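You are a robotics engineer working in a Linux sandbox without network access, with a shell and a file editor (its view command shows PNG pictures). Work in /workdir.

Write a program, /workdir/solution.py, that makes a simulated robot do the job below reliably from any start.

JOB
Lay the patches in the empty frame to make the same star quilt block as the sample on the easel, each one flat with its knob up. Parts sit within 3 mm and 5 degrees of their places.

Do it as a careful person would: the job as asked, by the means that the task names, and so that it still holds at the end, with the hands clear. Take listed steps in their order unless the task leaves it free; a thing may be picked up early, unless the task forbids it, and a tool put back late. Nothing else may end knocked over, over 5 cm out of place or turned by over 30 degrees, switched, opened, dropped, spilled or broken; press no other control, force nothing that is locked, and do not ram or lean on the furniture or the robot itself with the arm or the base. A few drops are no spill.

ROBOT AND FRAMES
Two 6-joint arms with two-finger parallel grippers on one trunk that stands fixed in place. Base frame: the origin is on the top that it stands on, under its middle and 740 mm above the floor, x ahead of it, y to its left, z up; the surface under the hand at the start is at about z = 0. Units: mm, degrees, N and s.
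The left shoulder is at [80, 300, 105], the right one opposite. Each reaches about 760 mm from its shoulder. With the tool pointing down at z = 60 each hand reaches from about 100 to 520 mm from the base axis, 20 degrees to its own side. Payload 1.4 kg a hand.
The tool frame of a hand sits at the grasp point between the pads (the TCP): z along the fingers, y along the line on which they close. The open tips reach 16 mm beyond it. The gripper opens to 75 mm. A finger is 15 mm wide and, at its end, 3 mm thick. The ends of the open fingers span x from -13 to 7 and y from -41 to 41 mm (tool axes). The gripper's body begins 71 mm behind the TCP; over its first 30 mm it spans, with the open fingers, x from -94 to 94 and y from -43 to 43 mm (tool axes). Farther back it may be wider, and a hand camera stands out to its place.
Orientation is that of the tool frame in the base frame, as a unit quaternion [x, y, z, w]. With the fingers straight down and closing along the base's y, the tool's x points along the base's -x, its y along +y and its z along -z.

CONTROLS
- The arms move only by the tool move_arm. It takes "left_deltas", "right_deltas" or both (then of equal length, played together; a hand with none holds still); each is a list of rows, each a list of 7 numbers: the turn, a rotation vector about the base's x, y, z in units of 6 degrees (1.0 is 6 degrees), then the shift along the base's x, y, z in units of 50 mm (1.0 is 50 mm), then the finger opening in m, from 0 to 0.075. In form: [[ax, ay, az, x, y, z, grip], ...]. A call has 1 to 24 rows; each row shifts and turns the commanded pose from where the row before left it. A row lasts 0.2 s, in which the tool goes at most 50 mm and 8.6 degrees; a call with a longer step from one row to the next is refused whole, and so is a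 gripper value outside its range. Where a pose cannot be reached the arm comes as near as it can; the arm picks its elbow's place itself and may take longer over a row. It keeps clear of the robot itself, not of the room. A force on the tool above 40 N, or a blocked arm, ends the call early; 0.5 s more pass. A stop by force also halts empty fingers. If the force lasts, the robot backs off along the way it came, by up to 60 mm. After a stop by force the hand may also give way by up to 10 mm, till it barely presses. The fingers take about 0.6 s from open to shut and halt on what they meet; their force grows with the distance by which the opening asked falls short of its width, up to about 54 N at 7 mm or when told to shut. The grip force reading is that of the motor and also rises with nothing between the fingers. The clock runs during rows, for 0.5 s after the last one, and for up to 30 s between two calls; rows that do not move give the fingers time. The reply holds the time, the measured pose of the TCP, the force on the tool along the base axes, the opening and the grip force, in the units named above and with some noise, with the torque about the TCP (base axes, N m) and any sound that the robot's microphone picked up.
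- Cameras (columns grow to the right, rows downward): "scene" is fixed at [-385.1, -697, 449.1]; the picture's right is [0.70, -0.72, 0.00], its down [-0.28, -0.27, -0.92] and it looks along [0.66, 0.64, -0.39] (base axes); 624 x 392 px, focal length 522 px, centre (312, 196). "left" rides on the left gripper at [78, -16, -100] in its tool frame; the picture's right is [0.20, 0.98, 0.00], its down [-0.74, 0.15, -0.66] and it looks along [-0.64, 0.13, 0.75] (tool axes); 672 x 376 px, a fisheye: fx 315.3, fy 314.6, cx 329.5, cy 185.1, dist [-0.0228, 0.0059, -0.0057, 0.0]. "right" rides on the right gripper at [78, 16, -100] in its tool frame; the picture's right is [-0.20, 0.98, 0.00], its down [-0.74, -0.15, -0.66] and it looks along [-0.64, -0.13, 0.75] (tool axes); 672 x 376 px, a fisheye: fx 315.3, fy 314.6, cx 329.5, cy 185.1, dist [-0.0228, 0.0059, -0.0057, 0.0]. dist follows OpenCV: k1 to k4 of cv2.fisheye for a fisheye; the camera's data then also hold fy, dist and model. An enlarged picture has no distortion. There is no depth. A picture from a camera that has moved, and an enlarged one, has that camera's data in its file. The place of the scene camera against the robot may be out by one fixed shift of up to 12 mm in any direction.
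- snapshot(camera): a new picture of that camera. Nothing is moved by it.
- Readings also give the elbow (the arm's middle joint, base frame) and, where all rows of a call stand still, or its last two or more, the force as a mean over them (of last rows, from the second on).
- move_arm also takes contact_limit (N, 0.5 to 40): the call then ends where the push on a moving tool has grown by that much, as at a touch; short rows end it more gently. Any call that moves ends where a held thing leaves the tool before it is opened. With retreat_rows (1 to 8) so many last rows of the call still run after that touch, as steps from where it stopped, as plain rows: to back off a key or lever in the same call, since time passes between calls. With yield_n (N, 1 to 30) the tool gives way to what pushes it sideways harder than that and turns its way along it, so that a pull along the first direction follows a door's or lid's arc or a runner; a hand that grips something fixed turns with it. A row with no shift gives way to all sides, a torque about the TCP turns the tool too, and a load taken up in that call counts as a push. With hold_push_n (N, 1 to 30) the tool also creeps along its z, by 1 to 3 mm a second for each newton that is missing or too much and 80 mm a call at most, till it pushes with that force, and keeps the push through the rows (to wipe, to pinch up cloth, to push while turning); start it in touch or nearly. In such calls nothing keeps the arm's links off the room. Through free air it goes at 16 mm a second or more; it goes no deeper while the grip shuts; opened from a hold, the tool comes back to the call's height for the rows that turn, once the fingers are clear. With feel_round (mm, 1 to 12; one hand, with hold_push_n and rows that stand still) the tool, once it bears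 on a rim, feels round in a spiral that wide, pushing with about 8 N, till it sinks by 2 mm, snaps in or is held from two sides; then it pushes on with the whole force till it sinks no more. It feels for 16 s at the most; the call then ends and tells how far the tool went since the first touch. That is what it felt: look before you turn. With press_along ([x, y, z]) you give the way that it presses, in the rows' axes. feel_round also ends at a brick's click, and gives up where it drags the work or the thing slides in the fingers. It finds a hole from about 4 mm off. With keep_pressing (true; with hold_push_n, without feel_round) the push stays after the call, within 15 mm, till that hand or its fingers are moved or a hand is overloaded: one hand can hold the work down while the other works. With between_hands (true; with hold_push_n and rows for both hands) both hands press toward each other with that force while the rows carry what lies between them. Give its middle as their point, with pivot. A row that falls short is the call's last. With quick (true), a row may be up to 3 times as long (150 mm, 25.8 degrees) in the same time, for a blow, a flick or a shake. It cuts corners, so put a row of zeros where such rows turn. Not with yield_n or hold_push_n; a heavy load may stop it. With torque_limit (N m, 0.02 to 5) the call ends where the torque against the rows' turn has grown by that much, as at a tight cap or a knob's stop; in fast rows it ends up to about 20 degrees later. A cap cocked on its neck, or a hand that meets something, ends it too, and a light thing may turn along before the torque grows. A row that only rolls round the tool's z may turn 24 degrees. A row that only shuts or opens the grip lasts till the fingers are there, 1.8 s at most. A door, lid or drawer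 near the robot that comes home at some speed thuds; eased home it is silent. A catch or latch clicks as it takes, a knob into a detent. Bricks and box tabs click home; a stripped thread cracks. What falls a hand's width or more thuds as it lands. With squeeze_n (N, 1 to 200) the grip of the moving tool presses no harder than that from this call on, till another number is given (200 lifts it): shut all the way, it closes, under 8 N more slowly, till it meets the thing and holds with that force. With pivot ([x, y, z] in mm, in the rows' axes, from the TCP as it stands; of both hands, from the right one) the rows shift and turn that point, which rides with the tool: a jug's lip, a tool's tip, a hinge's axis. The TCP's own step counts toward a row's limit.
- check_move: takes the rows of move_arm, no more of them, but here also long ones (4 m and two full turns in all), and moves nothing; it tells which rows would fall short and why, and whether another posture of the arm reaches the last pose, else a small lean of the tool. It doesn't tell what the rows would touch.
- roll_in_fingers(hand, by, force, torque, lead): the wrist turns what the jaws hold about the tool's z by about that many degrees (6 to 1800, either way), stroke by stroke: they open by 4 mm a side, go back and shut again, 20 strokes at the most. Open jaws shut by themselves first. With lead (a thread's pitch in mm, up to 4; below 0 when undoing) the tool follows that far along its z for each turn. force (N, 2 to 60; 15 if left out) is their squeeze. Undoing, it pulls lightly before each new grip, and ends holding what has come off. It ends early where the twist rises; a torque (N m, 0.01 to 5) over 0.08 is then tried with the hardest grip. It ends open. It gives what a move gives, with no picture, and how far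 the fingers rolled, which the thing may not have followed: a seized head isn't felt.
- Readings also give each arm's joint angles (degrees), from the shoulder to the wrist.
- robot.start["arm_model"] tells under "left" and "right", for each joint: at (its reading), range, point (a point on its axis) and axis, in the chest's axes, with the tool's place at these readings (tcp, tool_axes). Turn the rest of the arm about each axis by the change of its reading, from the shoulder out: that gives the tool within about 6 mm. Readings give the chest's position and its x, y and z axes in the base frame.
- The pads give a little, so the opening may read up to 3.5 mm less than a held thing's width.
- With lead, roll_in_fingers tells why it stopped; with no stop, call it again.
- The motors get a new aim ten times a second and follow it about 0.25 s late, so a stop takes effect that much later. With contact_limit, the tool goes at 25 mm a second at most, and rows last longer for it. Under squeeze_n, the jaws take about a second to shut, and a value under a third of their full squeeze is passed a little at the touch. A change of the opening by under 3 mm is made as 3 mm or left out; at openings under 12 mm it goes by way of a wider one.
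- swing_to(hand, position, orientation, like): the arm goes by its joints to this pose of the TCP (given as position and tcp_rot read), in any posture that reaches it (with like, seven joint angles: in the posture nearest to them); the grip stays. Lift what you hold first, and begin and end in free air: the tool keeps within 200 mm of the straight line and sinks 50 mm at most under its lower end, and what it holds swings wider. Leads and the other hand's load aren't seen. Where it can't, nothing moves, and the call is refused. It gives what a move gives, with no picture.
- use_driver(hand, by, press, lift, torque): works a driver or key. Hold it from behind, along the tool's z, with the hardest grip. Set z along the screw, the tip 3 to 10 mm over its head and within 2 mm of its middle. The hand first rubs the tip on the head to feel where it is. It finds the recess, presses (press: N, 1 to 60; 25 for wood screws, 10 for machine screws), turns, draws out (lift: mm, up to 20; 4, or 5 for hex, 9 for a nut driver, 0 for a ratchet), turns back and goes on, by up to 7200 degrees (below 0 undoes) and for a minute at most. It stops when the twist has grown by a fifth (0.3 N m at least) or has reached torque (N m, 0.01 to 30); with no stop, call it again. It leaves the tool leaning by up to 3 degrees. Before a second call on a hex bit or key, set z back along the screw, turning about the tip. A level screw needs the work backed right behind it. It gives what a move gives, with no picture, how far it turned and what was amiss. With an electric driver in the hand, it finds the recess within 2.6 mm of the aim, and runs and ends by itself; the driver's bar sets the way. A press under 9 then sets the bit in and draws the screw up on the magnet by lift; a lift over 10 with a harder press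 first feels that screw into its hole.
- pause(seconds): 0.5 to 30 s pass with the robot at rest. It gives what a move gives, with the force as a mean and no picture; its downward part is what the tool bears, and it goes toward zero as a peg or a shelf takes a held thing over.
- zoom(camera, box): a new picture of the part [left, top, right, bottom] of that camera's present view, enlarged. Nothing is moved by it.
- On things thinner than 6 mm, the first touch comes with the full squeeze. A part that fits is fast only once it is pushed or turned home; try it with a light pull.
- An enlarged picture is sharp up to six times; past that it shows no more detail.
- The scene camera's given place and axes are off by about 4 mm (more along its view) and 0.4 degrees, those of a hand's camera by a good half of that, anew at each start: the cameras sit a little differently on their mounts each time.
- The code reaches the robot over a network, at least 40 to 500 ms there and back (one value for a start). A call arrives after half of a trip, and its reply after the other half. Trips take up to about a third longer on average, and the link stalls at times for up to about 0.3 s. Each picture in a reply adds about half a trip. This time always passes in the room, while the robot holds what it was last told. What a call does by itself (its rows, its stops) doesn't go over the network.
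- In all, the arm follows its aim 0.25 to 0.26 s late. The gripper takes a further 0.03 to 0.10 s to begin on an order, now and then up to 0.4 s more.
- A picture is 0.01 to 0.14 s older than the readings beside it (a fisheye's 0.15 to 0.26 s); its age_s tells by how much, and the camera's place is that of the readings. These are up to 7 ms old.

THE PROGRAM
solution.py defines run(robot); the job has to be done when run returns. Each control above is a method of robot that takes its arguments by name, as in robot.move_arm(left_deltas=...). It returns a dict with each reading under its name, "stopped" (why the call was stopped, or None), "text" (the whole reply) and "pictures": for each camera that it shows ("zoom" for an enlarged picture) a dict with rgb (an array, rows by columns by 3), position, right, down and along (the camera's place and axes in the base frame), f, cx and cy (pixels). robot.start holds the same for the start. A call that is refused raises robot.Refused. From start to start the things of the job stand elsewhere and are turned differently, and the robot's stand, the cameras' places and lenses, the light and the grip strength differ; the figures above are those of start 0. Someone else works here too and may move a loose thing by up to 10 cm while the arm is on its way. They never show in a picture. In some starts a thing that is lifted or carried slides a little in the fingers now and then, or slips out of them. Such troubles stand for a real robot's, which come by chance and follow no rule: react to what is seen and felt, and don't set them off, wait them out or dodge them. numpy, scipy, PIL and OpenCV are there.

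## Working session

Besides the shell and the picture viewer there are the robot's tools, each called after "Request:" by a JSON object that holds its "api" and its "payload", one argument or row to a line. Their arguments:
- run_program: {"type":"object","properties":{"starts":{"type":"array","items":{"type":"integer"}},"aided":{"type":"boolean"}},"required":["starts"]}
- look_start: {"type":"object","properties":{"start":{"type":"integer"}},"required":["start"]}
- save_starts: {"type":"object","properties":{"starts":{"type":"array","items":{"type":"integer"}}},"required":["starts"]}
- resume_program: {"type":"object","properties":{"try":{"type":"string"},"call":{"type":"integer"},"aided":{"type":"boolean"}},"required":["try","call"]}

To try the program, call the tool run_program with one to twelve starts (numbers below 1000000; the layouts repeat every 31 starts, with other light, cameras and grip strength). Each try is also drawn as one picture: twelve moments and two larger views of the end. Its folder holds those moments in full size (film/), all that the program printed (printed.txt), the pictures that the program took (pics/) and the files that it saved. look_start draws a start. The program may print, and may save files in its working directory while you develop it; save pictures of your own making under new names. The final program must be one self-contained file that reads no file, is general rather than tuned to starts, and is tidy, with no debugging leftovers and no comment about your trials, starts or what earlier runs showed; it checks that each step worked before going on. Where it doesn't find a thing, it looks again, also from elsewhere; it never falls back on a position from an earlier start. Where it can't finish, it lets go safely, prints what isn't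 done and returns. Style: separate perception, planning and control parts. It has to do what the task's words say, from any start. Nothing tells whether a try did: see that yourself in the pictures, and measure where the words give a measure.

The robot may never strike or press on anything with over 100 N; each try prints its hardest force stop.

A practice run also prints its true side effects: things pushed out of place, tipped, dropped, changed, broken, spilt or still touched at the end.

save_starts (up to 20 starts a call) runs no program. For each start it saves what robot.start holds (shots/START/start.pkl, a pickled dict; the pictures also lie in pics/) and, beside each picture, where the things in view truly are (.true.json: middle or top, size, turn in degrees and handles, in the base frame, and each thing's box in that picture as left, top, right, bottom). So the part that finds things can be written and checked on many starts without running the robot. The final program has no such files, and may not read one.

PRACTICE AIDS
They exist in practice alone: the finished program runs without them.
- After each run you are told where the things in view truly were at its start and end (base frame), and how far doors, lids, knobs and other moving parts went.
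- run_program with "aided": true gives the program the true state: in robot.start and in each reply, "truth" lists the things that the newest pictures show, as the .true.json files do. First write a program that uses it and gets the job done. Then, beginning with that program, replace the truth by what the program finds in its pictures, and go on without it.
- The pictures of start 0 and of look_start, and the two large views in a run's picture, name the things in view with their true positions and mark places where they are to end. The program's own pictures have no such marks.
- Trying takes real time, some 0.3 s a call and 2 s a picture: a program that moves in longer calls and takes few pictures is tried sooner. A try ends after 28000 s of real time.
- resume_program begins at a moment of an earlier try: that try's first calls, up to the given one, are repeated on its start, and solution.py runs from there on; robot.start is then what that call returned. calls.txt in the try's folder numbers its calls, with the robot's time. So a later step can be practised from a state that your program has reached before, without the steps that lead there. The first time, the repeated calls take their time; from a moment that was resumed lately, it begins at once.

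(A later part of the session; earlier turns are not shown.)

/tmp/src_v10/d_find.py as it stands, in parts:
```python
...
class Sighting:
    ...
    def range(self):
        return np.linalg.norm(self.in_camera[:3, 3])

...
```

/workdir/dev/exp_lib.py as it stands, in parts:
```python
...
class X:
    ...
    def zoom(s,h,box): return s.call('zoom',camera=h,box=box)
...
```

```bash
cd /workdir && sed -n 1560,2095p solution.py
```

```text
# The job
# ======================================================================================

# Viewpoints about an arm's own axis: azimuth, radius, height, roll and lean.
SURVEY = [(0, 300, 130, 0, 0), (-15, 370, 120, -70, 0), (-35, 360, 170, 0, 20),
          (-65, 260, 130, -60, 0), (-30, 190, 125, 0, 0), (30, 190, 125, 0, 0),
          (65, 230, 130, 75, 0), (42, 340, 165, 0, 18), (25, 340, 120, 70, 0),
          (5, 330, 190, 0, 22)]
SECOND_SURVEY = [(-20, 380, 130, -20, 15), (-50, 360, 120, 0, 8), (0, 200, 140, 80, 0),
                 (55, 300, 140, -30, 0), (30, 370, 130, 0, 10), (0, 300, 130, -45, 0)]
LOOKS_BEHIND = [(90, 180, 130, 100, 0), (-100, 210, 130, -90, 0)]
SAMPLE_LOOKS = [(azimuth, 400, 215, 0, 58) for azimuth in (-30, -10, 10, 25, 40)]
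PARKED = (-50, 210, 130, 0, 0)
# Spots at which to look for a missing patch: radius, then azimuths.
SEARCH_RINGS = {530: (-42, -20, 2, 25), 360: (-70, -35, 0, 35), 190: (-100, -45, 10, 65)}
STAGES = (("corner",), ("large",), ("centre",), ("blue", "green"))
HOVER = THICKNESS + 3.0
ASLANT = 4.0 * DEG
SLID_FAR = doubt(2.5, 2.5, 6.0, 8.0)
FALLEN_REACH, FALLEN_HEIGHTS = 130.0, np.arange(0, 23, 2.0)
MOST_STEPS, MOST_TROUBLES, MOST_TRIES = 120, 24, 4


class Held:
    """A patch in the fingers, kept in the axes of the hand's camera."""

    def __init__(self, arm, kind, origin):
        self.arm, self.kind, self.origin = arm, kind, origin
        self.in_tool = inverse(arm.pose) @ origin
        self.in_camera, self.pattern = None, None

    def study(self):
        """Measure how it lies in the fingers; until then, only the place of its knob is sure."""
        picture = self.arm.look(NEAR)
        patch = Thing(self.kind, picture.tool @ self.in_tool)
        self.remember(picture, self.measure(picture, patch, doubt(2.0, 1.5, 1.5, 4.0)))

    def tool_for(self, pose):
        return pose @ inverse(self.in_tool)

    def remember(self, picture, patch):
        self.in_camera = inverse(picture.pose) @ patch.pose
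        self.in_tool = inverse(picture.tool) @ patch.pose
        self.pattern = pattern_of(picture, patch)

    def measure(self, picture, patch, spread, others=()):
        found = fit(picture, patch, spread, others)
        if support_of(found) < 0.8:
            wider = fit(picture, patch, SLID_FAR, others)
            if support_of(wider) > min(support_of(found) + 0.25, 0.9):
                found, spread = wider, SLID_FAR
        if not self.arm.holds or support_of(found) < 0.5:
            raise Trouble(f"the {self.kind} patch is not seen in the hand")
        return Thing(self.kind, with_knob_rim(picture, found, spread))

    def seen_in(self, picture, neighbours=(), resting=False):
        """The patch in a new picture; it is measured anew only if it has slid in the fingers."""
        patch = Thing(self.kind, picture.pose @ self.in_camera)
        self.in_tool = inverse(picture.tool) @ patch.pose
        slide = slide_of(picture, patch, self.pattern)
        if np.linalg.norm(slide) > (0.9 if resting else 0.45):
            patch = self.measure(picture, patch, doubt(0.5, 0.5, 0.7, 1.0), neighbours)
            if not resting:
                self.remember(picture, patch)
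        elif resting:
            patch.pose = patch.pose @ flat_pose(0, 0, slide[2] * SLIDE_STEP[2])
        return patch

    def rests_on_floor(self, pose):
        """Correct its depth, which a picture tells least well; the pose is in the frame's axes."""
        ray = apply(inverse(self.in_camera), np.zeros(3)) - [0, 0, THICKNESS]
        step = pose_of(place=ray / ray[2] * min(FLOOR + 0.6 - pose[2, 3], 0))
        self.in_camera, self.in_tool = self.in_camera @ step, self.in_tool @ step
        return pose @ step


class Job:
    def __init__(self, robot):
        self.arms = [Arm(robot, hand) for hand in HANDS]
        self.planner = Planner(self.arms)
        self.frame, self.loose, self.places, self.bare = None, [], [], None
        self.busy, self.held = None, None
        self.frame_here = None         # the frame's pose as the busy hand saw it from close by
        self.last_seen = None          # where a patch that has gone missing was last
        self.unfound = Counter()       # the kinds of patch that a full search did not find
        self.inspected = False

    def use(self, arm):
        """Let one arm work, with the other out of its way."""
        if self.busy not in (None, arm):
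            self.busy.travel(self.busy.polar(*PARKED))
        self.busy = arm

    def pictures(self, views, box=WIDE):
        """Pictures from these arms' poses; a pose that is not reached is left out."""
        for arm, tool in views:
            try:
                self.use(arm)
                arm.grip = 20.0
                arm.travel(tool)
            except Trouble:
                continue
            yield arm.look(box)

    def viewpoints(self, table):
        return [(arm, arm.polar(*at)) for arm in self.arms for at in table]

    def laid(self, frame_pose, but=None):
        return [Thing(place.kind, frame_pose @ place.laid) for place in self.places
                if place.laid is not None and place is not but]

    def missing(self):
        known = self.loose + self.laid(self.frame.pose)
        return Counter(COUNTS) - Counter(patch.kind for patch in known)

    def sought(self):
        return self.missing() - self.unfound

    # ---- looking round ----

    def survey(self):
        pictures = []
        for table in (SURVEY, SECOND_SURVEY):
            pictures += self.pictures(self.viewpoints(table))
            self.frame, self.loose = chart(self.arms, pictures)
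            if self.frame:
                break
        else:
            raise Trouble("the empty frame was not found")
        yaw = wrap(yaw_of(self.frame.pose), self.frame.shape.period)
        self.frame.pose = flat_pose(*self.frame.pose[:2, 3], yaw)
        self.bare = bare_table(pictures, self.loose)

    def study_sample(self):
        """Read which colour each point of the star has."""
        views = self.viewpoints(SAMPLE_LOOKS)
        views.sort(key=lambda view: abs(apply(view[1], [0, 0, 230])[1] - self.frame.pose[1, 3]))
        votes = 0
        for picture in self.pictures(views, AHEAD):
            seen = read_sample(picture)
            if seen:
                votes = votes + seen[1]
                places = [Place(kind or {1: "blue", -1: "green"}.get(np.sign(vote)), pose)
                          for vote, (kind, pose) in zip(votes, star_places())]
                if Counter(place.kind for place in places) == COUNTS:
                    self.places = places
                    self.planner.solids.append(easel_solid(seen[0]))
                    return
        raise Trouble("the sample could not be read")

    def look_for_patches(self, views, lenient=False):
        """Add the missing patches that lie flat on the table in these views; gives the pictures."""
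        pictures = []
        for picture in self.pictures(views):
            pictures.append(picture)
            for sighting in find_patches(picture, tilt=1.0, lenient=lenient):
                self.add_loose(Thing(sighting.kind, sighting.on_table))
            if not self.sought():
                break
        return pictures

    def look_round(self, spot):
        """Look at a spot from all sides; gives a patch that lies there amiss, or None."""
        pictures = self.look_for_patches(self.planner.views(spot, 4, 100))
        if not self.sought():
            return None
        known = self.loose + self.laid(self.frame.pose)
        for picture in pictures:
            if np.linalg.norm(spot - self.frame.pose[:2, 3]) < 200:
                with suppress(Trouble):
                    seen = self.sight_frame(picture)
                    picture.pose = self.frame.pose @ inverse(seen) @ picture.pose
            for patch in known:
                picture.hide(apply(patch.pose, patch.shape.knob))
        for kind in self.missing():
            poses = [find_knob(pictures, kind, spot, FALLEN_REACH, FALLEN_HEIGHTS)]
            if SHAPES[kind] is POINT and pictures:
                for picture, patch in itertools.product(pictures, known):
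                    if patch.kind == kind:
                        picture.hide(apply(patch.pose, POINT.corners))
                poses.insert(0, find_tipped(pictures, kind, spot, FALLEN_REACH))
            for pose in poses:
                if pose is not None:
                    return Thing(kind, pose)
        return None

    def sweep(self, near):
        """Views of the whole table, beginning near a spot."""
        spots = [arm.polar(azimuth, radius, 0)[:2, 3] for radius, azimuths in SEARCH_RINGS.items()
                 for arm in self.arms for azimuth in azimuths]
        for spot in sorted(spots, key=lambda spot: np.linalg.norm(spot - near)):
            yield from self.planner.views(spot, 1, 100)
        yield from self.viewpoints(LOOKS_BEHIND + SECOND_SURVEY)

    def search(self):
        """Look for missing patches: where one was last, in the frame, then all over the table."""
        middle = self.frame.pose[:2, 3]
        spots = [] if self.last_seen is None else [self.last_seen, middle]
        for spot in spots:
            if fallen := self.look_round(spot):
                if tilt_of(fallen.pose) > ASLANT:
                    self.set_right(fallen)
                else:
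                    self.clear_away(fallen)
                return
            if not self.sought():
                return
        self.look_for_patches(self.sweep([*spots, middle][0]))
        self.unfound = self.missing()

    def add_loose(self, patch):
        known = any(distance(patch.pose, other.pose) < 22 for other in self.loose)
        if patch.kind in self.missing() and not known and not overlap(patch, self.frame):
            self.loose.append(patch)

    def sight_frame(self, picture, again=False, but=None):
        """The frame's pose as this picture shows it; the pale and bright patches in it help."""
        found, starts = None, [(self.frame.pose, doubt(2.5, 2.5, 0.6, 0.7))]
        if again:
            starts.insert(0, (self.frame_here, doubt(1.0, 1.0, 0.25, 0.25)))
        for pose, spread in starts:
            if support_of(found) < 0.7:
                laid = self.laid(pose, but)
                riders = [patch for patch in laid if patch.shape is not POINT]
                others = [patch for patch in laid if patch.shape is POINT]
                found = max(found, fit(picture, Thing("frame", pose), spread, others, riders),
                            key=support_of)
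        if support_of(found) < 0.6:
            raise Trouble("the frame is not where it was")
        if not again:
            self.frame_here = found.pose
        return found.pose

    def measure(self, picture, frame, place):
        """The fit of a laid patch in the frame's axes, or None if too little of it shows."""
        patch, others = Thing(place.kind, frame @ place.laid), self.laid(frame, place)
        if patch.shape is POINT:
            found = fit_knob(picture, patch)
        else:
            found = fit(picture, patch, doubt(1.0, 0.3, 0.2, 1.5), others)
        if not found or found.shown < 0.5:
            return None
        if not looks_like(picture, Thing(place.kind, found.pose), others):
            found.support = 0.0
        elif patch.shape is POINT:
            found.pose = with_turn(picture, Thing(place.kind, found.pose), others)
        found.pose = levelled(inverse(frame) @ found.pose, FLOOR)
        return found

    def inspect(self):
        """Measure the laid patches from several sides; where views disagree, one is not flat."""
        seen = {place: [] for place in self.places if place.laid is not None}
        for picture in self.pictures(self.planner.views(self.frame.pose[:2, 3], 5, 100)):
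            with suppress(Trouble):
                frame = self.sight_frame(picture)
                for place, fits in seen.items():
                    if found := self.measure(picture, frame, place):
                        fits.append(found)
        for place, fits in seen.items():
            steps = [difference(found.pose, place.laid) for found in fits if found.support > 0.6]
            middle = np.median([*steps, np.zeros(6)], 0)
            agreeing = sum(np.hypot(*(step - middle)[:2]) < 1.3 for step in steps)
            place.laid = nudged(place.laid, middle)
            if len(fits) > 1 and agreeing < len(fits) / 2 and place.tries < MOST_TRIES:
                self.last_seen, place.laid = (self.frame.pose @ place.laid)[:2, 3], None
        self.inspected = True

    # ---- taking and carrying ----

    def reach_over(self, move, opening=OPEN):
        self.use(move.arm)
        move.arm.grip = opening
        move.arm.travel(raised(move.patch.pose @ move.grip, APPROACH))
        self.last_seen = move.patch.pose[:2, 3]

    def pinch(self, move, pose):
        """Grip the knob of the patch that lies at this pose, and lift it."""
        arm = move.arm
        arm.settle(raised(pose @ move.grip, 16), 2.0)
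        arm.come_down(pose @ move.grip, 16)
        held = Held(arm, move.patch.kind, pose)
        if inverse(held.in_tool)[2, 3] > move.grip[2, 3] + 6:
            raise Trouble("the fingers do not get down beside the knob")
        arm.set_grip(0.0)
        if not arm.holds:
            raise Trouble("the fingers missed the knob")
        self.held = held
        arm.rise(14)

    def take(self, move):
        """Take a patch that lies flat on the table, after a close look; measure it in the hand."""
        patch = move.patch
        self.reach_over(move)
        self.loose.remove(patch)
        picture = move.arm.look(NEAR)
        ray = patch.pose[:3, 3] - picture.eye
        spreads = [doubt(3.5, 2.0, 0.8, 4.0, ray, depth) for depth in (7, 0)]
        found = max((fit(picture, patch, spread) for spread in spreads), key=support_of)
        if support_of(found) < 0.58 or not looks_like(picture, Thing(patch.kind, found.pose)):
            raise Trouble(f"the {patch.kind} patch is not where it was")
        self.pinch(move, levelled(found.pose, found.pose[2, 3]))
        self.held.study()

    def clear_away(self, patch):
        """Carry a patch that lies amiss to a free spot on the table, going by its knob alone."""
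        self.last_seen = patch.pose[:2, 3]
        move = self.best_move(self.planner.choose, self.frame, [patch], [], self.spots)
        if move is None:
            raise Trouble(f"a {patch.kind} patch lies out of reach")
        self.reach_over(move)
        picture = move.arm.look(MIDDLE)
        if overlap(patch, self.frame):
            pose = self.sight_frame(picture) @ inverse(self.frame.pose) @ patch.pose
        else:
            pose = find_knob([picture], patch.kind, self.last_seen, 20.0, [patch.pose[2, 3]])
        if pose is None:
            raise Trouble(f"the {patch.kind} patch is not where it was")
        self.inspected = False
        self.pinch(move, raised(pose, 1.5))
        self.set_aside(raised(move.goal, 1.5))

    def set_right(self, patch):
        """Carry a point that has fallen on its side to a free spot, and let it fall on its back."""
        standing = Thing(patch.kind, foot_of(patch.pose))
        self.last_seen = standing.pose[:2, 3]
        move = self.best_move(self.planner.righting, standing, self.spots(patch.kind))
        if move is None:
            raise Trouble(f"a {patch.kind} patch lies out of reach")
        self.reach_over(move, WIDE_OPEN)
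        picture = move.arm.look(MIDDLE)
        pose, share = match_silhouette([picture], patch.kind, [patch.pose], 10.0)
        if share < 0.3:
            raise Trouble(f"the {patch.kind} patch is not where it was")
        self.inspected = False
        self.pinch(move, foot_of(pose))
        self.set_aside(move.goal)

    def let_go(self):
        arm, self.held = self.busy, None
        arm.set_grip(OPEN - 3)
        arm.rise(26)

    def set_aside(self, pose):
        """Put the held patch down on the table; one that was not measured is then looked for."""
        held, arm = self.held, self.held.arm
        arm.travel(held.tool_for(raised(pose, 16)))
        if not arm.holds:
            raise Trouble(f"the {held.kind} patch has slipped out")
        if measured := held.pattern is not None:
            with suppress(Trouble):
                held.seen_in(arm.look(NEAR))
        arm.settle(held.tool_for(raised(pose, 12)), 2.5)
        arm.come_down(held.tool_for(pose), 12, press=2.5)
        if measured:
            self.loose.append(Thing(held.kind, levelled(arm.pose @ held.in_tool, pose[2, 3])))
        self.last_seen = pose[:2, 3]
        self.let_go()
        if not measured:
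            self.look_for_patches(self.planner.views(self.last_seen, 2, 100), lenient=True)

    # ---- laying ----

    def glance(self, again=True, resting=False):
        """The frame's pose, and the held patch in the frame's axes."""
        picture = self.held.arm.look(MIDDLE)
        patch = self.held.seen_in(picture, self.laid(self.frame_here) if resting else (), resting)
        picture.hide(apply(patch.pose, np.vstack([patch.shape.corners, patch.shape.knob])))
        frame = self.sight_frame(picture, again)
        return frame, inverse(frame) @ patch.pose

    def line_up(self, pose, frame):
        """Bring the held patch to a pose in free air over the frame; gives what glance gives."""
        for attempt in range(6):
            self.held.arm.settle(self.held.tool_for(frame @ pose), 0.7)
            frame, now = self.glance()
            if size_of(difference(pose, now)) < 0.8 + 0.1 * attempt:
                break
        return frame, now

    def seat(self, place, goal):
        """Lower the held patch into its place; gives its pose, and how often it was blocked."""
        arm, outward = self.held.arm, place.outward
        entry = roomiest(Thing(place.kind, shifted(goal, -1.3 * outward)), self.laid(np.eye(4)))
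        target = shifted(goal, 0.9 * outward) if outward.any() else entry
        arm.travel(self.held.tool_for(self.frame.pose @ raised(entry, 26)))
        frame, now = self.glance(again=False)
        allowed, over, blocked, deeper = 1.5 if SHAPES[place.kind] is POINT else 1.0, entry, 0, 0.0
        for attempt in range(8):
            frame, above = self.line_up(raised(over, HOVER), frame)
            push = frame[:3, :3] @ outward * (7 + min(attempt, 3))
            arm.set_down(above[2, 3] - FLOOR + deeper, push)
            frame, now = self.glance(resting=True)
            if now[2, 3] > FLOOR + 3.5 or tilt_of(now) > ASLANT:
                # It rests on a neighbour or a rail: go the way that it tips, else try round about.
                tipped, blocked = np.r_[(now - above)[:2, 2], 0], blocked + 1
                if blocked == MOST_TRIES:
                    break
                if now[2, 3] < RAIL_TOP + 1:
                    deeper += 2.0
                if np.linalg.norm(tipped) > 2 * DEG:
                    over = shifted(over, 0.7 * tipped / np.linalg.norm(tipped))
                else:
                    over = shifted(entry, 0.9 * rot([0, 0, 120 * DEG * blocked])[0] - 0.9 * outward)
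            else:
                now = self.held.rests_on_floor(now)
                miss = difference(target, now)
                if np.hypot(*miss[:2]) < allowed and abs(miss[5]) < 2 * DEG:
                    return levelled(now, FLOOR), blocked
                over = shifted(over, 0.4 * miss[:3] * [1, 1, 0] * (outward == 0))
                allowed = min(allowed + 0.25, 2.0)
            arm.rise(14)
        raise Trouble(f"the {place.kind} patch does not go in")

    def lay(self, place, goal):
        """Seat the held patch, let go of it, and see that it has stayed and shifted no other."""
        arm, self.inspected = self.held.arm, False
        place.laid, blocked = self.seat(place, goal)
        place.tries += 1
        self.let_go()
        picture, stayed = arm.look(MIDDLE), False
        frame = self.sight_frame(picture, again=True, but=place)
        for other in self.places:
            if other is place or other.laid is not None and SHAPES[other.kind] is not POINT:
                found = self.measure(picture, frame, other)
                if support_of(found) > (0.65 if other is place else 0.85):
                    if other is not place or (stayed := distance(found.pose, place.laid) < 2.0):
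                        other.laid = found.pose
        if blocked or not stayed:
            self.inspect()

    # ---- the order of work ----

    def spots(self, kind):
        return free_spots(self.bare, self.arms, [self.frame, *self.loose], kind)

    def best_move(self, plan, *arguments):
        """The best move of a plan whose grip the controller can get to, or None."""
        for _ in range(40):
            move = plan(*arguments)
            if move is None:
                break
            self.use(move.arm)
            if move.arm.can_reach(move.patch.pose @ move.grip):
                return move
            self.planner.avoid(move.arm, move.patch.pose @ move.grip)
        return None

    def next_move(self):
        for kinds in STAGES:
            patches = [patch for patch in self.loose if patch.kind in kinds]
            places = [place for place in self.places if place.kind in kinds and place.laid is None]
            if move := self.best_move(self.planner.choose, self.frame, patches, places, self.spots):
                return move
        return None

    def step(self):
        """Do the next thing; gives False when nothing is left that can be done."""
        off = [place for place in self.places if place.laid is not None
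               and place.tries < MOST_TRIES and place.is_off(2.4, 3.5)]
        self.unfound &= self.missing()
        if self.sought():
            self.search()
        elif off:
            patch, off[0].laid = Thing(off[0].kind, self.frame.pose @ off[0].laid), None
            self.clear_away(patch)
        elif move := self.next_move():
            self.take(move)
            if move.place:
                self.lay(move.place, move.goal)
            else:
                self.set_aside(move.goal)
        elif not self.inspected:
            self.inspect()
            self.unfound.clear()
        else:
            return False
        return True

    def recover(self):
        """After a trouble: put down what is held, and get the empty hand clear."""
        arm, held = self.busy, self.held
        if held:
            self.last_seen = (arm.pose @ held.in_tool)[:2, 3]
            arm.rise(14)
        if held and arm.holds:
            pose = self.planner.parking(arm, arm.pose, inverse(held.in_tool), self.spots(held.kind))
            self.set_aside(held.origin if pose is None else pose)
        else:
            self.let_go()

    def work(self):
        self.survey()
        self.study_sample()
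        troubles, troubled = 0, False
        for _ in range(MOST_STEPS):
            try:
                if troubled:
                    self.recover()
                troubled = False
                if not self.step():
                    return
            except Trouble as trouble:
                troubles, troubled = troubles + 1, True
                if troubles == MOST_TROUBLES:
                    raise
                self.planner.avoid(self.busy, self.busy.goal)

    def withdraw(self):
        """Put down what is still held, and park the arm that has been at work."""
        for _ in range(MOST_TRIES):
            try:
                if self.held:
                    self.recover()
                self.use(None)
                return
            except Trouble:
                self.planner.avoid(self.busy, self.busy.goal)

    def left_undone(self):
        """A line for each place that is empty or whose patch is not within the tolerance."""
        for place in self.places:
            if place.laid is None:
                yield f"a {place.kind} patch is not in the frame"
            elif place.is_off(3.0, 5.0):
                yield f"a {place.kind} patch does not sit right"


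def run(robot):
    job = Job(robot)
    try:
        job.work()
    except Trouble as trouble:
        print(f"Not done: {trouble}.")
    job.withdraw()
    for line in job.left_undone():
        print(f"Not done: {line}.")
```

```bash
cd /workdir && export OMP_NUM_THREADS=1 OPENBLAS_NUM_THREADS=1 && grep -n "^WIDE\|^NEAR\|^MIDDLE\|^AHEAD" solution.py; cat runs/037_start188/pics/002_zoom.json; echo; cat dev/lib.py | head -50
```

```text
1373:WIDE, MIDDLE, NEAR = [60, 0, 600, 300], [90, 0, 570, 300], [190, 0, 470, 260]
1374:AHEAD = [140, 0, 520, 220]
{"position": [280.6, 282.3, 229.3], "right": [-0.2021, 0.9793, -0.003], "down": [0.7383, 0.1543, 0.6565], "along": [0.6435, 0.1305, -0.7542], "f": 224.5, "cx": 334.5, "cy": 389.8, "age_s": 0.213}
import pickle,glob,cv2,numpy as np,sys,os,time
np.set_printoptions(suppress=True,precision=2,linewidth=200)
for _f in sorted(glob.glob('/workdir/src/[a-z]_*.py')): exec(compile(open(_f).read(),_f,'exec'))
def tool_of(r,h): return pose_of(Rotation.from_quat(r[h+'_tcp_rot']).as_matrix(),r[h+'_position'])
def load_survey(s):
    d=f'/workdir/runs/010_start{s}'; model,chest,log=pickle.load(open(d+'/log.pkl','rb'))
    arms={h:Kinematics({'arm_model':model,'chest position':chest},h) for h in HANDS}
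    for h in HANDS: arms[h].hand=h
    pics=[];truth={}
    for (h,q,p,tr,tool),f in zip(log,sorted(glob.glob(d+'/pics/*zoom.png'))):
        p=dict(p,rgb=cv2.imread(f)[...,::-1]); P=Picture(p,arms[h],tool,20); P.rgb=p['rgb']; pics.append(P)
        for t in (tr if isinstance(tr,list) else list(tr.values())[0] if tr else []): truth[(t['name'],tuple(t['centre']))]=t
    return arms,pics,list(truth.values())
def load_old(run,s=14):
    st=pickle.load(open(f'/workdir/shots/{s}/start.pkl','rb')); arm=Kinematics(st,'right')
    pics=[];last=None
    for name,k,r,cmd in pickle.load(open(f'/workdir/runs/{run}/log.pkl','rb')):
        if 'right_position' in r: last=r
        if name=='zoom':
            p=r['pictures']['zoom']; P=Picture(p,arm,tool_of(last,'right'),last['right_grip_width']); P.rgb=p['rgb']; P.truth=r.get('truth'); pics.append(P)
    return arm,pics
def draw(P,things,im=None,k=1,col=(255,0,255)):
    if im is None:
        im=cv2.resize(np.ascontiguousarray(P.rgb[...,::-1]),None,fx=k,fy=k,interpolation=cv2.INTER_CUBIC)
        cs,_=cv2.findContours(cv2.resize(P.hidden,None,fx=k,fy=k,interpolation=0),cv2.RETR_LIST,cv2.CHAIN_APPROX_SIMPLE); cv2.drawContours(im,cs,-1,(0,255,255),1)
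    for t in things:
        e=Edges(P,[t],[o for o in things if o is not t])
        for p,r in zip(e.pixels,e.role): cv2.circle(im,tuple((((p+.5)*k-.5)*16).astype(int)),12,col if r!=FOOT else (255,255,0),-1,cv2.LINE_AA,4)
        if t.kind!='frame':
            for p in P.project(apply(t.pose,at_height(circle(KNOB_RADIUS,16),KNOB_TOP))): cv2.circle(im,tuple((((p+.5)*k-.5)*16).astype(int)),10,(0,255,0),-1,cv2.LINE_AA,4)
    return im
def sheet(ims,cols,name='/workdir/dev/t.jpg'):
    ims=list(ims)
    while len(ims)%cols: ims.append(ims[0]*0)
    cv2.imwrite(name,np.vstack([np.hstack(ims[i:i+cols]) for i in range(0,len(ims),cols)]),[1,92])
def label(im,t): return cv2.putText(im,str(t),(4,20),0,.6,(0,255,255),2)
KIND={'centre patch':'centre','corner patch':'corner','large triangle patch':'large','blue point patch':'blue','green point patch':'green','empty frame':'frame'}
def true_candidates(t):
    """true poses (knob origin) that a truth entry may mean"""
    k=KIND.get(t['name'])
    if k is None: return k,[]
    x,y,z=t['centre']; yaw=t['yaw']*DEG; z0=t['foot_top_z'][0]
    if k in('centre','corner','frame'): return k,[flat_pose(x,y,yaw,z0)]
    off={'large':(0,-3.6)}.get(k,(-8.6,-8.6)); n=2 if k=='large' else 4
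    return k,[flat_pose(x,y,yaw+i*2*np.pi/n,z0)@flat_pose(*off,0) for i in range(n)]
def true_error(thing,truth):
    best=None
    for t in truth:
        k,c=true_candidates(t)
        if k!=thing.kind: continue
```

```bash
cd /workdir && export OMP_NUM_THREADS=1 OPENBLAS_NUM_THREADS=1 && cat > dev/timeline.py <<'EOF'
"""timeline.py RUN: kinds of the zoom pictures of a final-build run, in order"""
import sys,glob,json,numpy as np
from PIL import Image
for d in sorted(glob.glob(f'/workdir/runs/{sys.argv[1]}*')):
    out=[];last=None
    for f in sorted(glob.glob(d+'/pics/*zoom.json'),key=lambda f:int(f.split('/')[-1].split('_')[0])):
        n=int(f.split('/')[-1].split('_')[0]); c=json.load(open(f)); R=np.c_[c['right'],c['down'],c['along']]
        tcp=np.array(c['position'])+R@[0,-5,126]
        out.append((n,c['f'],tcp))
    fs=np.array([o[1] for o in out])
    ref=fs[0]
    s=''
    for n,f,tcp in out:
        r=f/ref
        k='W' if abs(r-1)<.06 else 'M' if r<1.35 and r>1.06 else '?'
        s+=f'{r:.1f} '
    if len(sys.argv)>2: print(d,s)
    else:
        groups=[]
        for n,f,tcp in out:
            r=round(f/ref,1)
            if groups and groups[-1][0]==r: groups[-1][1].append(n); groups[-1][2].append(tcp)
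            else: groups.append([r,[n],[tcp]])
        print(d[-12:],' '.join(f'{g[0]}x{len(g[1])}' for g in groups))
EOF
python3 dev/timeline.py 037
```

```text
037_start182 1.0x20 1.8x1 2.7x2 1.3x7 2.7x2 1.3x5 2.7x2 1.3x7 2.7x2 1.3x5 2.7x2 1.3x5 2.7x2 1.3x4 2.7x2 1.3x7 2.7x5 1.3x5 2.7x5 1.3x4 2.7x2 1.3x4 2.7x2 1.3x5 2.7x2 1.3x4 2.7x2 1.3x4 2.7x2 1.3x4 2.7x2 1.3x4 2.7x2 1.3x5 2.7x5 1.3x4 1.0x5
037_start183 1.0x20 1.8x1 2.7x2 1.3x4 2.7x2 1.3x4 2.7x2 1.3x5 2.7x2 1.3x7 2.7x2 1.3x4 2.7x2 1.3x7 2.7x2 1.3x4 2.7x5 1.3x5 2.7x2 1.3x4 2.7x2 1.3x5 2.7x2 1.3x4 2.7x2 1.3x4 2.7x2 1.3x5 2.7x2 1.3x4 2.7x2 1.3x4 2.7x5 1.3x4 2.7x5 1.3x4 1.0x5
037_start184 1.0x20 1.8x1 2.7x2 1.3x4 2.7x2 1.3x4 2.7x2 1.3x4 2.7x2 1.3x10 1.0x5 2.7x1 1.0x1 2.7x2 1.3x6 2.7x2 1.3x4 1.0x5 2.7x2 1.3x6 2.7x2 1.3x4 2.7x2 1.3x4 2.7x2 1.3x4 2.7x2 1.3x5 2.7x2 1.3x4 2.7x2 1.3x4 2.7x2 1.3x4 2.7x2 1.3x5 2.7x2 1.3x6 2.7x2 1.3x5 1.0x5
037_start185 1.0x20 1.8x1 2.7x2 1.3x4 2.7x2 1.3x6 2.7x2 1.3x4 2.7x5 1.3x9 2.7x2 1.3x7 2.7x2 1.3x4 2.7x2 1.3x4 1.0x5 2.7x2 1.3x4 2.7x2 1.3x6 2.7x1 1.0x2 2.7x2 1.3x5 2.7x2 1.3x4 2.7x2 1.3x5 2.7x2 1.3x5 2.7x2 1.3x5 2.7x2 1.3x4 2.7x2 1.3x5 2.7x2 1.3x5 1.0x5
037_start186 1.0x20 1.8x1 2.7x2 1.3x6 1.0x5 2.7x2 1.3x6 2.7x2 1.3x5 2.7x5 1.3x4 2.7x2 1.3x6 2.7x2 1.3x5 2.7x2 1.3x5 2.7x2 1.3x5 2.7x2 1.3x6 2.7x2 1.3x5 2.7x2 1.3x5 2.7x2 1.3x5 2.7x2 1.3x4 2.7x2 1.3x4 2.7x2 1.3x4 2.7x2 1.3x4 2.7x2 1.3x4 1.0x5
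037_start187 1.0x20 1.8x1 1.0x14 2.7x2 1.3x5 2.7x2 1.3x5 2.7x2 1.3x6 2.7x2 1.3x6 2.7x2 1.3x6 2.7x2 1.3x6 2.7x2 1.3x7 2.7x2 1.3x4 2.7x2 1.3x4 2.7x2 1.3x4 2.7x2 1.3x4 2.7x2 1.3x5 2.7x2 1.3x4 2.7x2 1.3x4 2.7x2 1.3x4 2.7x2 1.3x4 2.7x1 1.0x1 2.7x2 1.3x4 1.0x5
037_start188 1.0x20 1.8x1 2.7x2 1.3x6 2.7x1 1.0x1 2.7x2 1.3x4 2.7x2 1.3x6 2.7x2 1.3x6 2.7x2 1.3x4 2.7x2 1.3x17 1.0x5 2.7x2 1.3x12 2.7x2 1.3x4 2.7x2 1.3x4 2.7x2 1.3x4 2.7x2 1.3x4 2.7x2 1.3x4 2.7x2 1.3x4 2.7x2 1.3x5 2.7x2 1.3x4 2.7x2 1.3x5 1.0x1 2.7x2 1.3x6 2.7x2 1.3x5 1.0x5
037_start189 1.0x20 1.8x1 2.7x2 1.3x24 1.0x5 2.7x2 1.3x5 2.7x2 1.3x6 2.7x2 1.3x4 2.7x2 1.3x6 2.7x2 1.3x6 2.7x2 1.3x5 1.0x5 2.7x2 1.3x5 2.7x2 1.3x5 2.7x2 1.3x6 2.7x2 1.3x4 2.7x2 1.3x6 2.7x2 1.3x5 2.7x2 1.3x5 2.7x2 1.3x4 2.7x2 1.3x4 2.7x2 1.3x4 1.0x5
037_start190 1.0x20 1.8x1 2.7x1 1.0x1 2.7x2 1.3x6 2.7x2 1.3x4 2.7x2 1.3x4 2.7x2 1.3x4 2.7x2 1.3x8 2.7x2 1.3x5 2.7x2 1.3x8 2.7x2 1.3x6 2.7x2 1.3x6 2.7x2 1.3x4 2.7x2 1.3x5 2.7x2 1.3x5 2.7x2 1.3x4 2.7x2 1.3x4 2.7x2 1.3x5 2.7x2 1.3x4 2.7x5 1.3x4 1.0x5
037_start191 1.0x20 1.8x1 2.7x1 1.0x1 2.7x2 1.3x5 2.7x2 1.3x4 2.7x2 1.3x6 2.7x5 1.3x6 2.7x2 1.3x4 2.7x2 1.3x4 2.7x2 1.3x5 2.7x5 1.3x5 2.7x2 1.3x4 2.7x2 1.3x8 2.7x2 1.3x5 2.7x2 1.3x5 2.7x2 1.3x4 2.7x2 1.3x4 2.7x2 1.3x4 2.7x2 1.3x4 2.7x2 1.3x4 1.0x5
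037_start192 1.0x20 1.8x1 2.7x2 1.3x4 2.7x2 1.3x4 2.7x2 1.3x5 2.7x2 1.3x4 2.7x2 1.3x4 2.7x2 1.3x5 2.7x2 1.3x4 2.7x2 1.3x4 2.7x2 1.3x5 2.7x2 1.3x4 2.7x2 1.3x4 2.7x2 1.3x4 2.7x2 1.3x4 2.7x2 1.3x4 2.7x2 1.3x4 2.7x2 1.3x5 2.7x2 1.3x4 1.0x5
037_start193 1.0x20 1.8x1 2.7x2 1.3x5 2.7x2 1.3x5 2.7x2 1.3x4 2.7x2 1.3x5 2.7x2 1.3x5 2.7x2 1.3x6 2.7x2 1.3x4 2.7x2 1.3x4 2.7x2 1.3x4 2.7x2 1.3x6 2.7x2 1.3x4 2.7x2 1.3x5 2.7x2 1.3x4 2.7x2 1.3x11 2.7x2 1.0x2 2.7x2 1.3x4 2.7x2 1.3x4 2.7x2 1.3x6 2.7x5 1.3x4 1.0x5
```

```bash
cd /workdir && export OMP_NUM_THREADS=1 OPENBLAS_NUM_THREADS=1 && cat > dev/seq.py <<'EOF'
"""seq.py RUN i j [step]: the zoom pictures number i..j (by order) of a run, as a sheet"""
import sys,glob,json,numpy as np,cv2
d=glob.glob(f'/workdir/runs/{sys.argv[1]}*')[0]
fs=sorted(glob.glob(d+'/pics/*zoom.json'),key=lambda f:int(f.split('/')[-1].split('_')[0]))
f0=json.load(open(fs[0]))['f']
if len(sys.argv)==2:
    for i,f in enumerate(fs):
        c=json.load(open(f)); R=np.c_[c['right'],c['down'],c['along']]; tcp=np.array(c['position'])+R@[0,-5,126]
        print(f"{i}:{c['f']/f0:.1f}({tcp[0]:.0f},{tcp[1]:.0f},{tcp[2]:.0f})",end=' ')
    sys.exit()
ims=[]
for i in map(int,sys.argv[2:]):
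    im=cv2.resize(cv2.imread(fs[i][:-4]+'png'),(400,330),interpolation=cv2.INTER_AREA)
    im=np.ascontiguousarray((255*(im/255.)**.7).astype(np.uint8))
    ims.append(cv2.putText(im,str(i),(4,20),0,.6,(0,255,255),2))
while len(ims)%4: ims.append(ims[0]*0)
cv2.imwrite('/workdir/dev/t.jpg',np.vstack([np.hstack(ims[i:i+4]) for i in range(0,len(ims),4)]),[1,90])
EOF
python3 dev/seq.py 037_start193 | tr ' ' '\n' | sed -n 105,135p | tr '\n' ' '; echo; echo; python3 dev/seq.py 037_start188 | tr ' ' '\n' | sed -n 135,165p | tr '\n' ' '; echo; echo; python3 dev/seq.py 037_start189 | tr ' ' '\n' | sed -n 21,55p | tr '\n' ' '
```

```text
104:1.3(366,-75,65) 105:1.3(366,-73,52) 106:1.3(367,-73,41) 107:1.3(365,-74,59) 108:2.7(93,-37,60) 109:2.7(91,-39,49) 110:1.3(344,-105,68) 111:1.3(345,-105,52) 112:1.3(343,-106,51) 113:1.3(343,-105,52) 114:1.3(343,-104,49) 115:1.3(344,-105,51) 116:1.3(344,-105,49) 117:1.3(344,-104,51) 118:1.3(344,-103,49) 119:1.3(345,-106,52) 120:1.3(344,-105,49) 121:2.7(354,-219,45) 122:2.7(358,-218,54) 123:1.0(345,-216,127) 124:1.0(356,-212,130) 125:2.7(349,-218,54) 126:2.7(348,-219,41) 127:1.3(251,-72,66) 128:1.3(249,-72,52) 129:1.3(249,-72,41) 130:1.3(248,-73,62) 131:2.7(182,-276,54) 132:2.7(179,-278,42) 133:1.3(248,-8,65) 134:1.3(247,-7,52) 

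134:2.7(467,-406,40) 135:1.3(367,-27,67) 136:1.3(366,-27,54) 137:1.3(366,-27,54) 138:1.3(366,-28,43) 139:1.3(366,-28,65) 140:2.7(100,3,59) 141:2.7(101,-1,43) 142:1.3(281,-56,64) 143:1.3(277,-53,47) 144:1.3(277,-53,38) 145:1.3(277,-54,58) 146:2.7(482,79,47) 147:2.7(483,82,38) 148:1.3(343,61,62) 149:1.3(341,60,48) 150:1.3(341,58,37) 151:1.3(341,58,58) 152:1.3(342,57,60) 153:1.0(336,166,125) 154:2.7(345,166,51) 155:2.7(343,166,35) 156:1.3(341,60,61) 157:1.3(340,58,47) 158:1.3(341,59,47) 159:1.3(341,59,47) 160:1.3(342,60,36) 161:1.3(341,60,54) 162:2.7(538,435,49) 163:2.7(536,436,41) 164:1.3(251,37,63) 

20:1.8(430,-130,227) 21:2.7(265,126,58) 22:2.7(262,127,45) 23:1.3(374,14,66) 24:1.3(372,13,50) 25:1.3(375,15,43) 26:1.3(371,13,52) 27:1.3(371,13,53) 28:1.3(375,15,42) 29:1.3(371,13,53) 30:1.3(378,17,46) 31:1.3(370,9,52) 32:1.3(370,10,52) 33:1.3(376,15,44) 34:1.3(368,10,55) 35:1.3(369,11,53) 36:1.3(370,10,53) 37:1.3(377,15,45) 38:1.3(368,8,54) 39:1.3(368,9,56) 40:1.3(370,10,56) 41:1.3(378,15,45) 42:1.3(368,8,57) 43:1.3(373,12,52) 44:1.3(371,11,52) 45:1.3(376,15,40) 46:1.3(374,16,60) 47:1.0(298,-38,135) 48:1.0(300,-40,132) 49:1.0(316,-53,132) 50:1.0(306,-51,132) 51:1.0(323,-13,128) 52:2.7(233,407,57) 53:2.7(232,406,47) 54:1.3(235,15,64) 
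```

```bash
cd /workdir && export OMP_NUM_THREADS=1 OPENBLAS_NUM_THREADS=1 && python3 dev/seq.py 037_start193 109 110 112 114 118 120 121 122 123 124 125 130 && cp dev/t.jpg dev/t1.jpg && python3 dev/seq.py 037_start188 147 148 149 150 151 152 153 154 && cp dev/t.jpg dev/t2.jpg && python3 dev/seq.py 037_start189 22 24 25 28 30 33 37 41 44 45 46 47 && cp dev/t.jpg dev/t3.jpg
```

```text
(no output)
```

View /workdir/dev/t1.jpg

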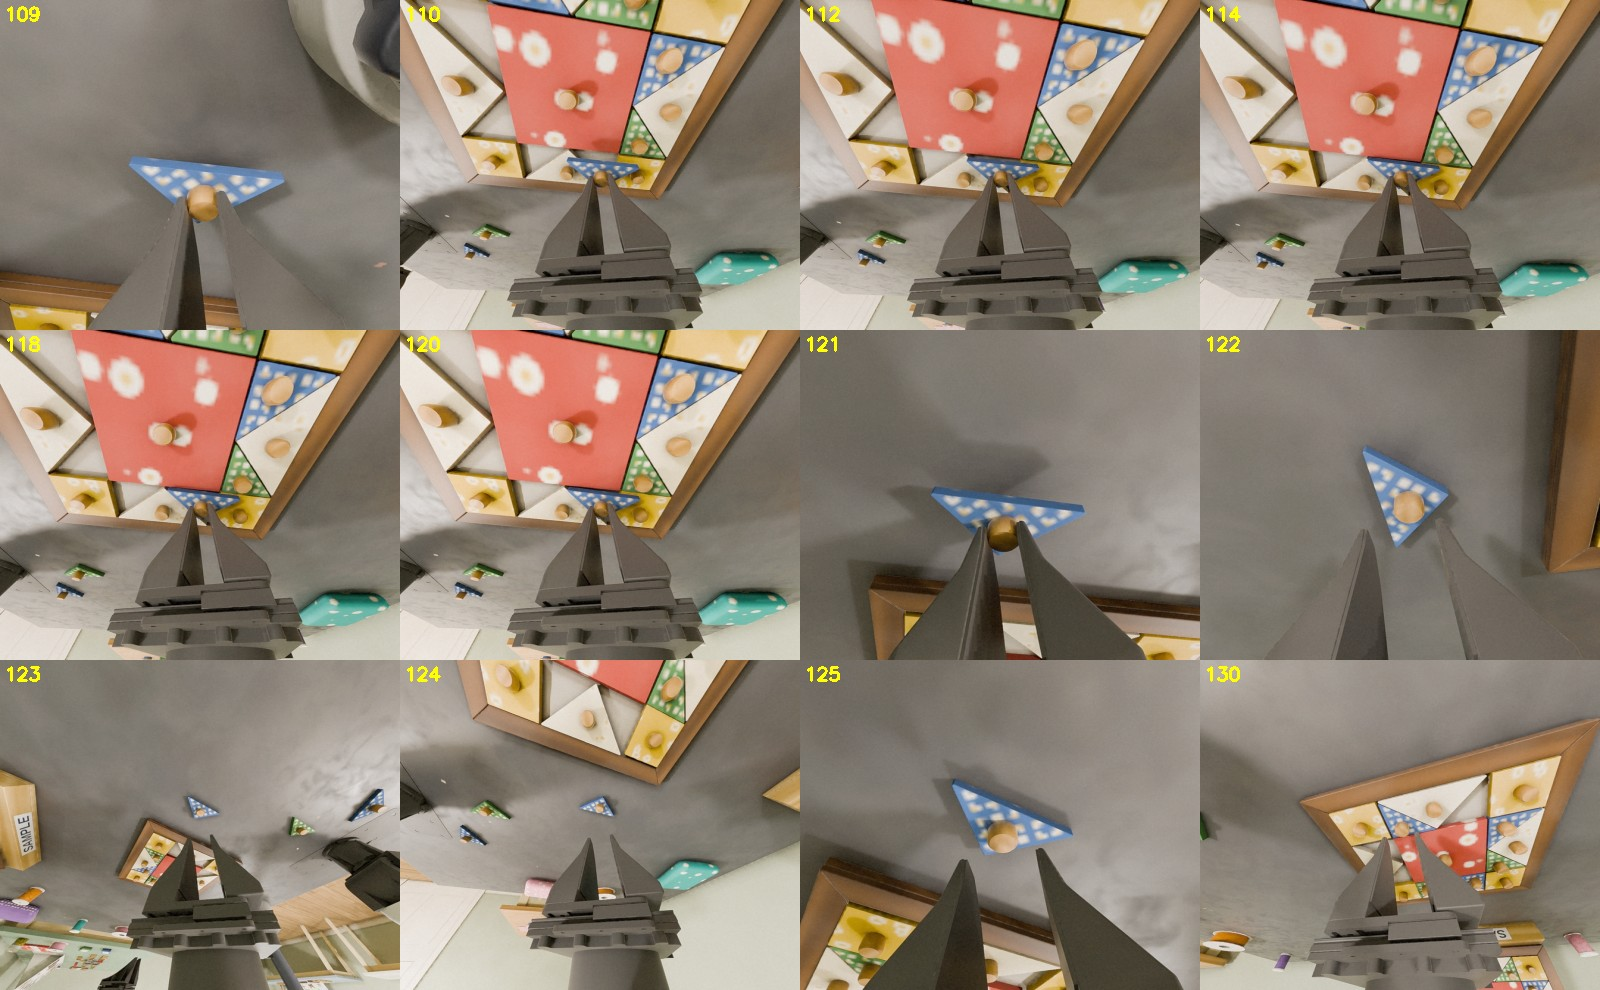

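View /workdir/dev/t2.jpg

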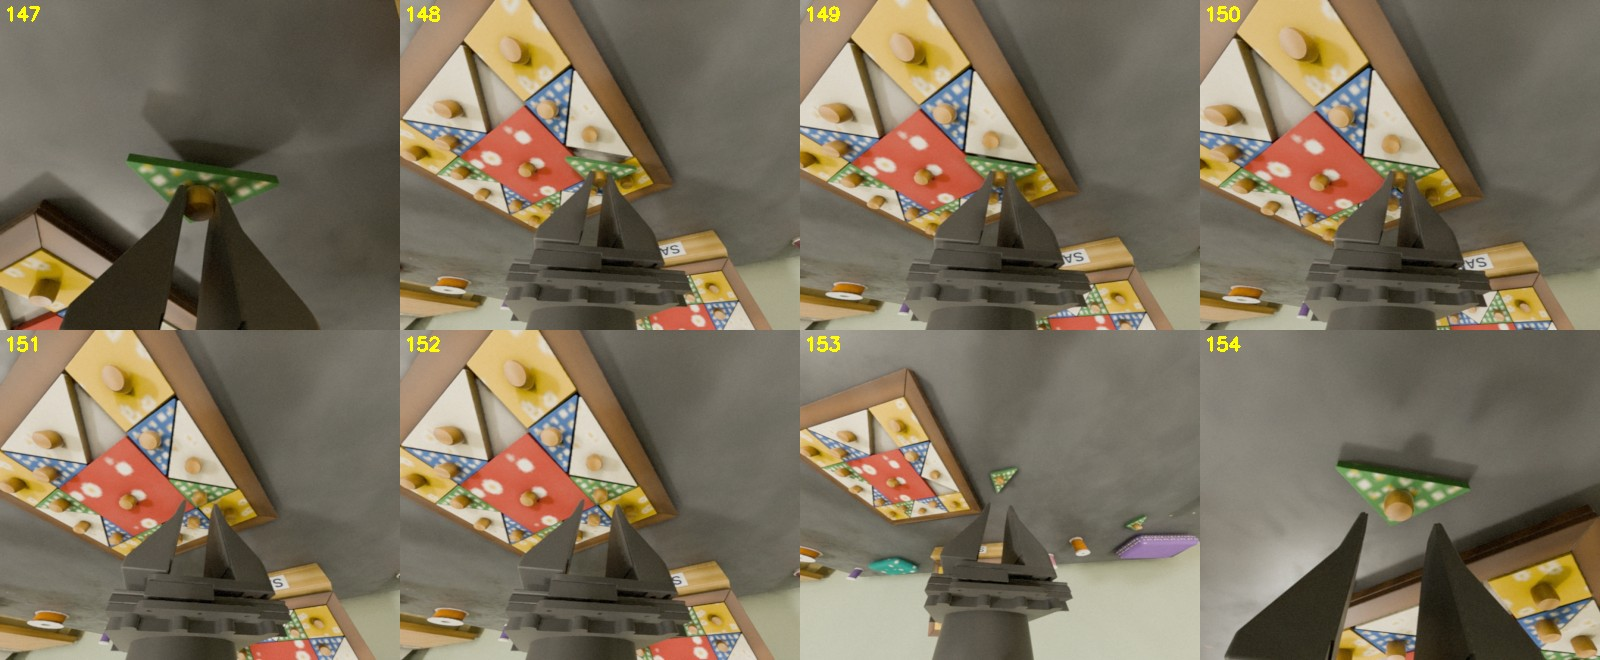

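View /workdir/dev/t3.jpg

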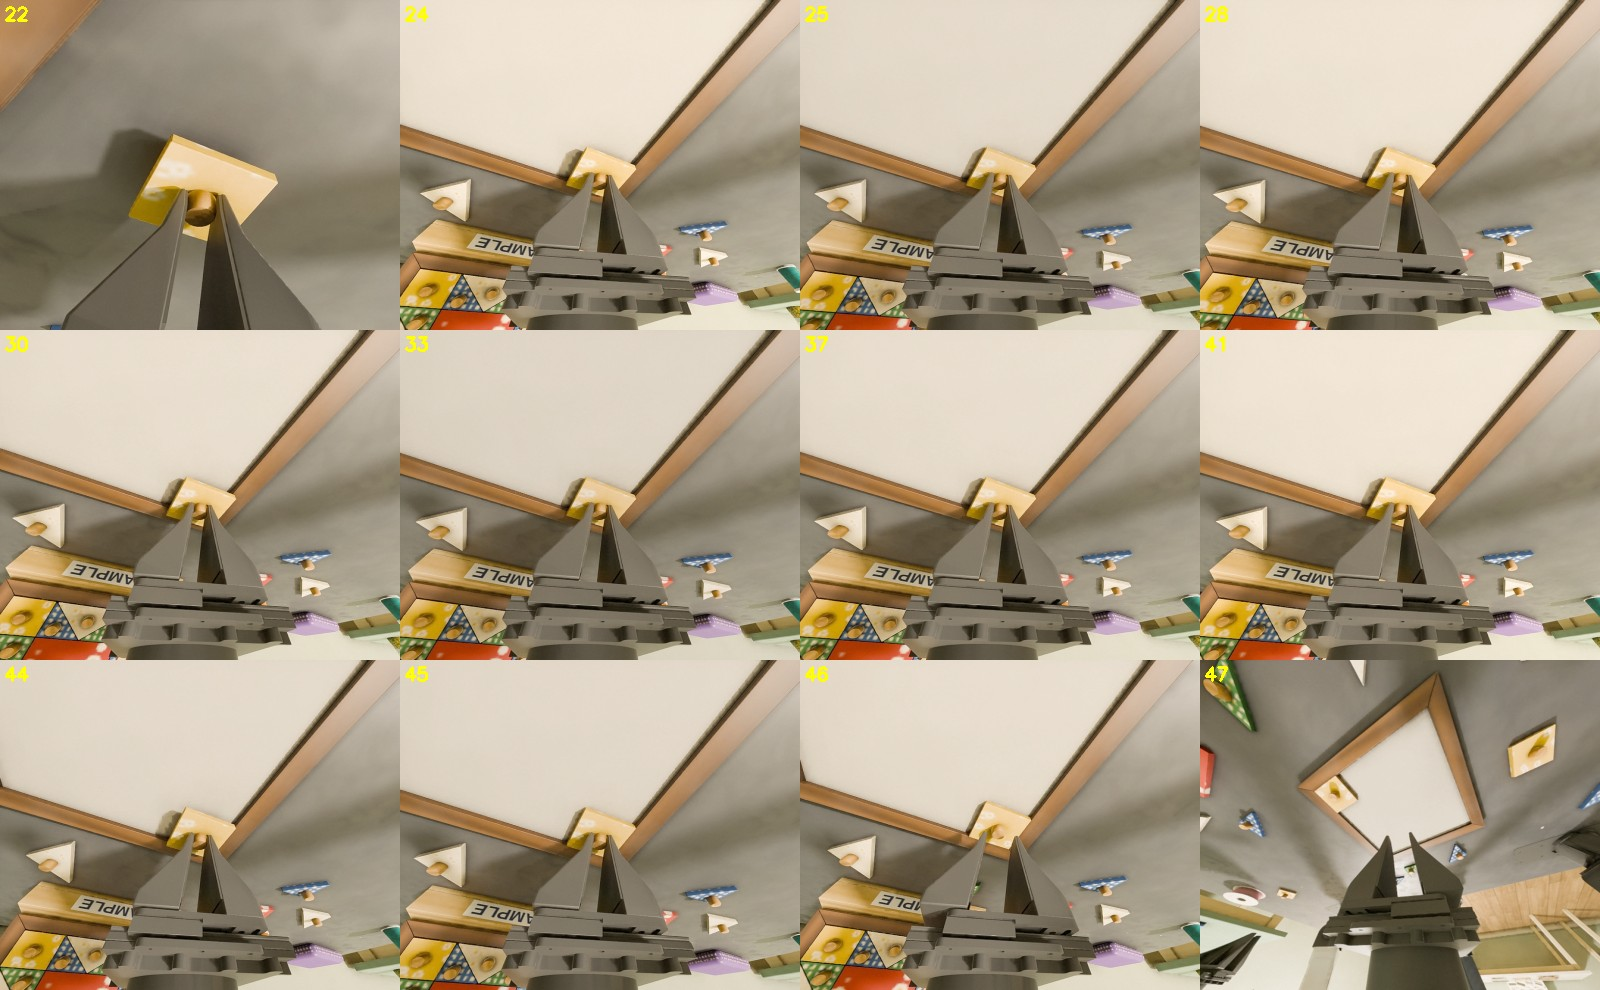

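```bash
cd /workdir && export OMP_NUM_THREADS=1 OPENBLAS_NUM_THREADS=1 && cat > dev/ends.py <<'EOF'
"""ends.py RUN: for each try, the sample picture and the last look at the block"""
import sys,glob,json,numpy as np,cv2
ims=[]
for d in sorted(glob.glob(f'/workdir/runs/{sys.argv[1]}*')):
    fs=sorted(glob.glob(d+'/pics/*zoom.json'),key=lambda f:int(f.split('/')[-1].split('_')[0]))
    cs=[json.load(open(f)) for f in fs]; f0=cs[0]['f']
    i=[k for k,c in enumerate(cs) if 1.6<c['f']/f0<2.0][-1]
    a=cv2.imread(fs[i][:-4]+'png')[::-1,::-1]
    def crop(im,half_scale):
        hsv=cv2.cvtColor(np.ascontiguousarray(im),cv2.COLOR_BGR2HSV); m=(((hsv[...,0]<6)|(hsv[...,0]>174))&(hsv[...,1]>150)&(hsv[...,2]>70)).astype(np.uint8)
        m=cv2.morphologyEx(m,cv2.MORPH_OPEN,np.ones((5,5))); m=cv2.morphologyEx(m,cv2.MORPH_CLOSE,np.ones((9,9)))
        n,l,st,ce=cv2.connectedComponentsWithStats(m); k=1+np.argmax(st[1:,4]); h=int(np.sqrt(st[k,4])*half_scale)
        return cv2.resize(cv2.getRectSubPix(np.ascontiguousarray(im),(2*h,2*h),tuple(map(float,ce[k]))),(260,260),interpolation=cv2.INTER_AREA)
    a=crop(a,1.45)
    # rectified last look with most of the block in view
    best=None
    for f,c in list(zip(fs,cs))[-5:]:
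        R=np.c_[c['right'],c['down'],c['along']]; im=cv2.imread(f[:-4]+'png'); tcp=np.array(c['position'])+R@[0,-5,126]
        g=np.linspace(260,-260,521); X,Y=np.meshgrid(g,g,indexing='ij')
        s=(np.stack([310+X,round(tcp[1]/50)*50+Y,16+0*X],-1)-c['position'])@R
        px=(c['f']*s[...,:2]/np.maximum(s[...,2:],1)+[c['cx'],c['cy']]).astype(np.float32)
        b=crop(cv2.remap(im,px,None,cv2.INTER_CUBIC),1.45)
        score=(b[40:220,40:220].max(2)>90).mean()
        if best is None or score>best[0]: best=score,b
    im=np.ascontiguousarray((255*(np.hstack([a,best[1]])/255.)**.8).astype(np.uint8))
    ims.append(cv2.putText(im,d[-3:],(4,20),0,.6,(0,255,255),2))
while len(ims)%3: ims.append(ims[0]*0)
cv2.imwrite('/workdir/dev/t.jpg',np.vstack([np.hstack(ims[i:i+3]) for i in range(0,len(ims),3)]),[1,90])
EOF
python3 dev/ends.py 037
```

```text
(no output)
```

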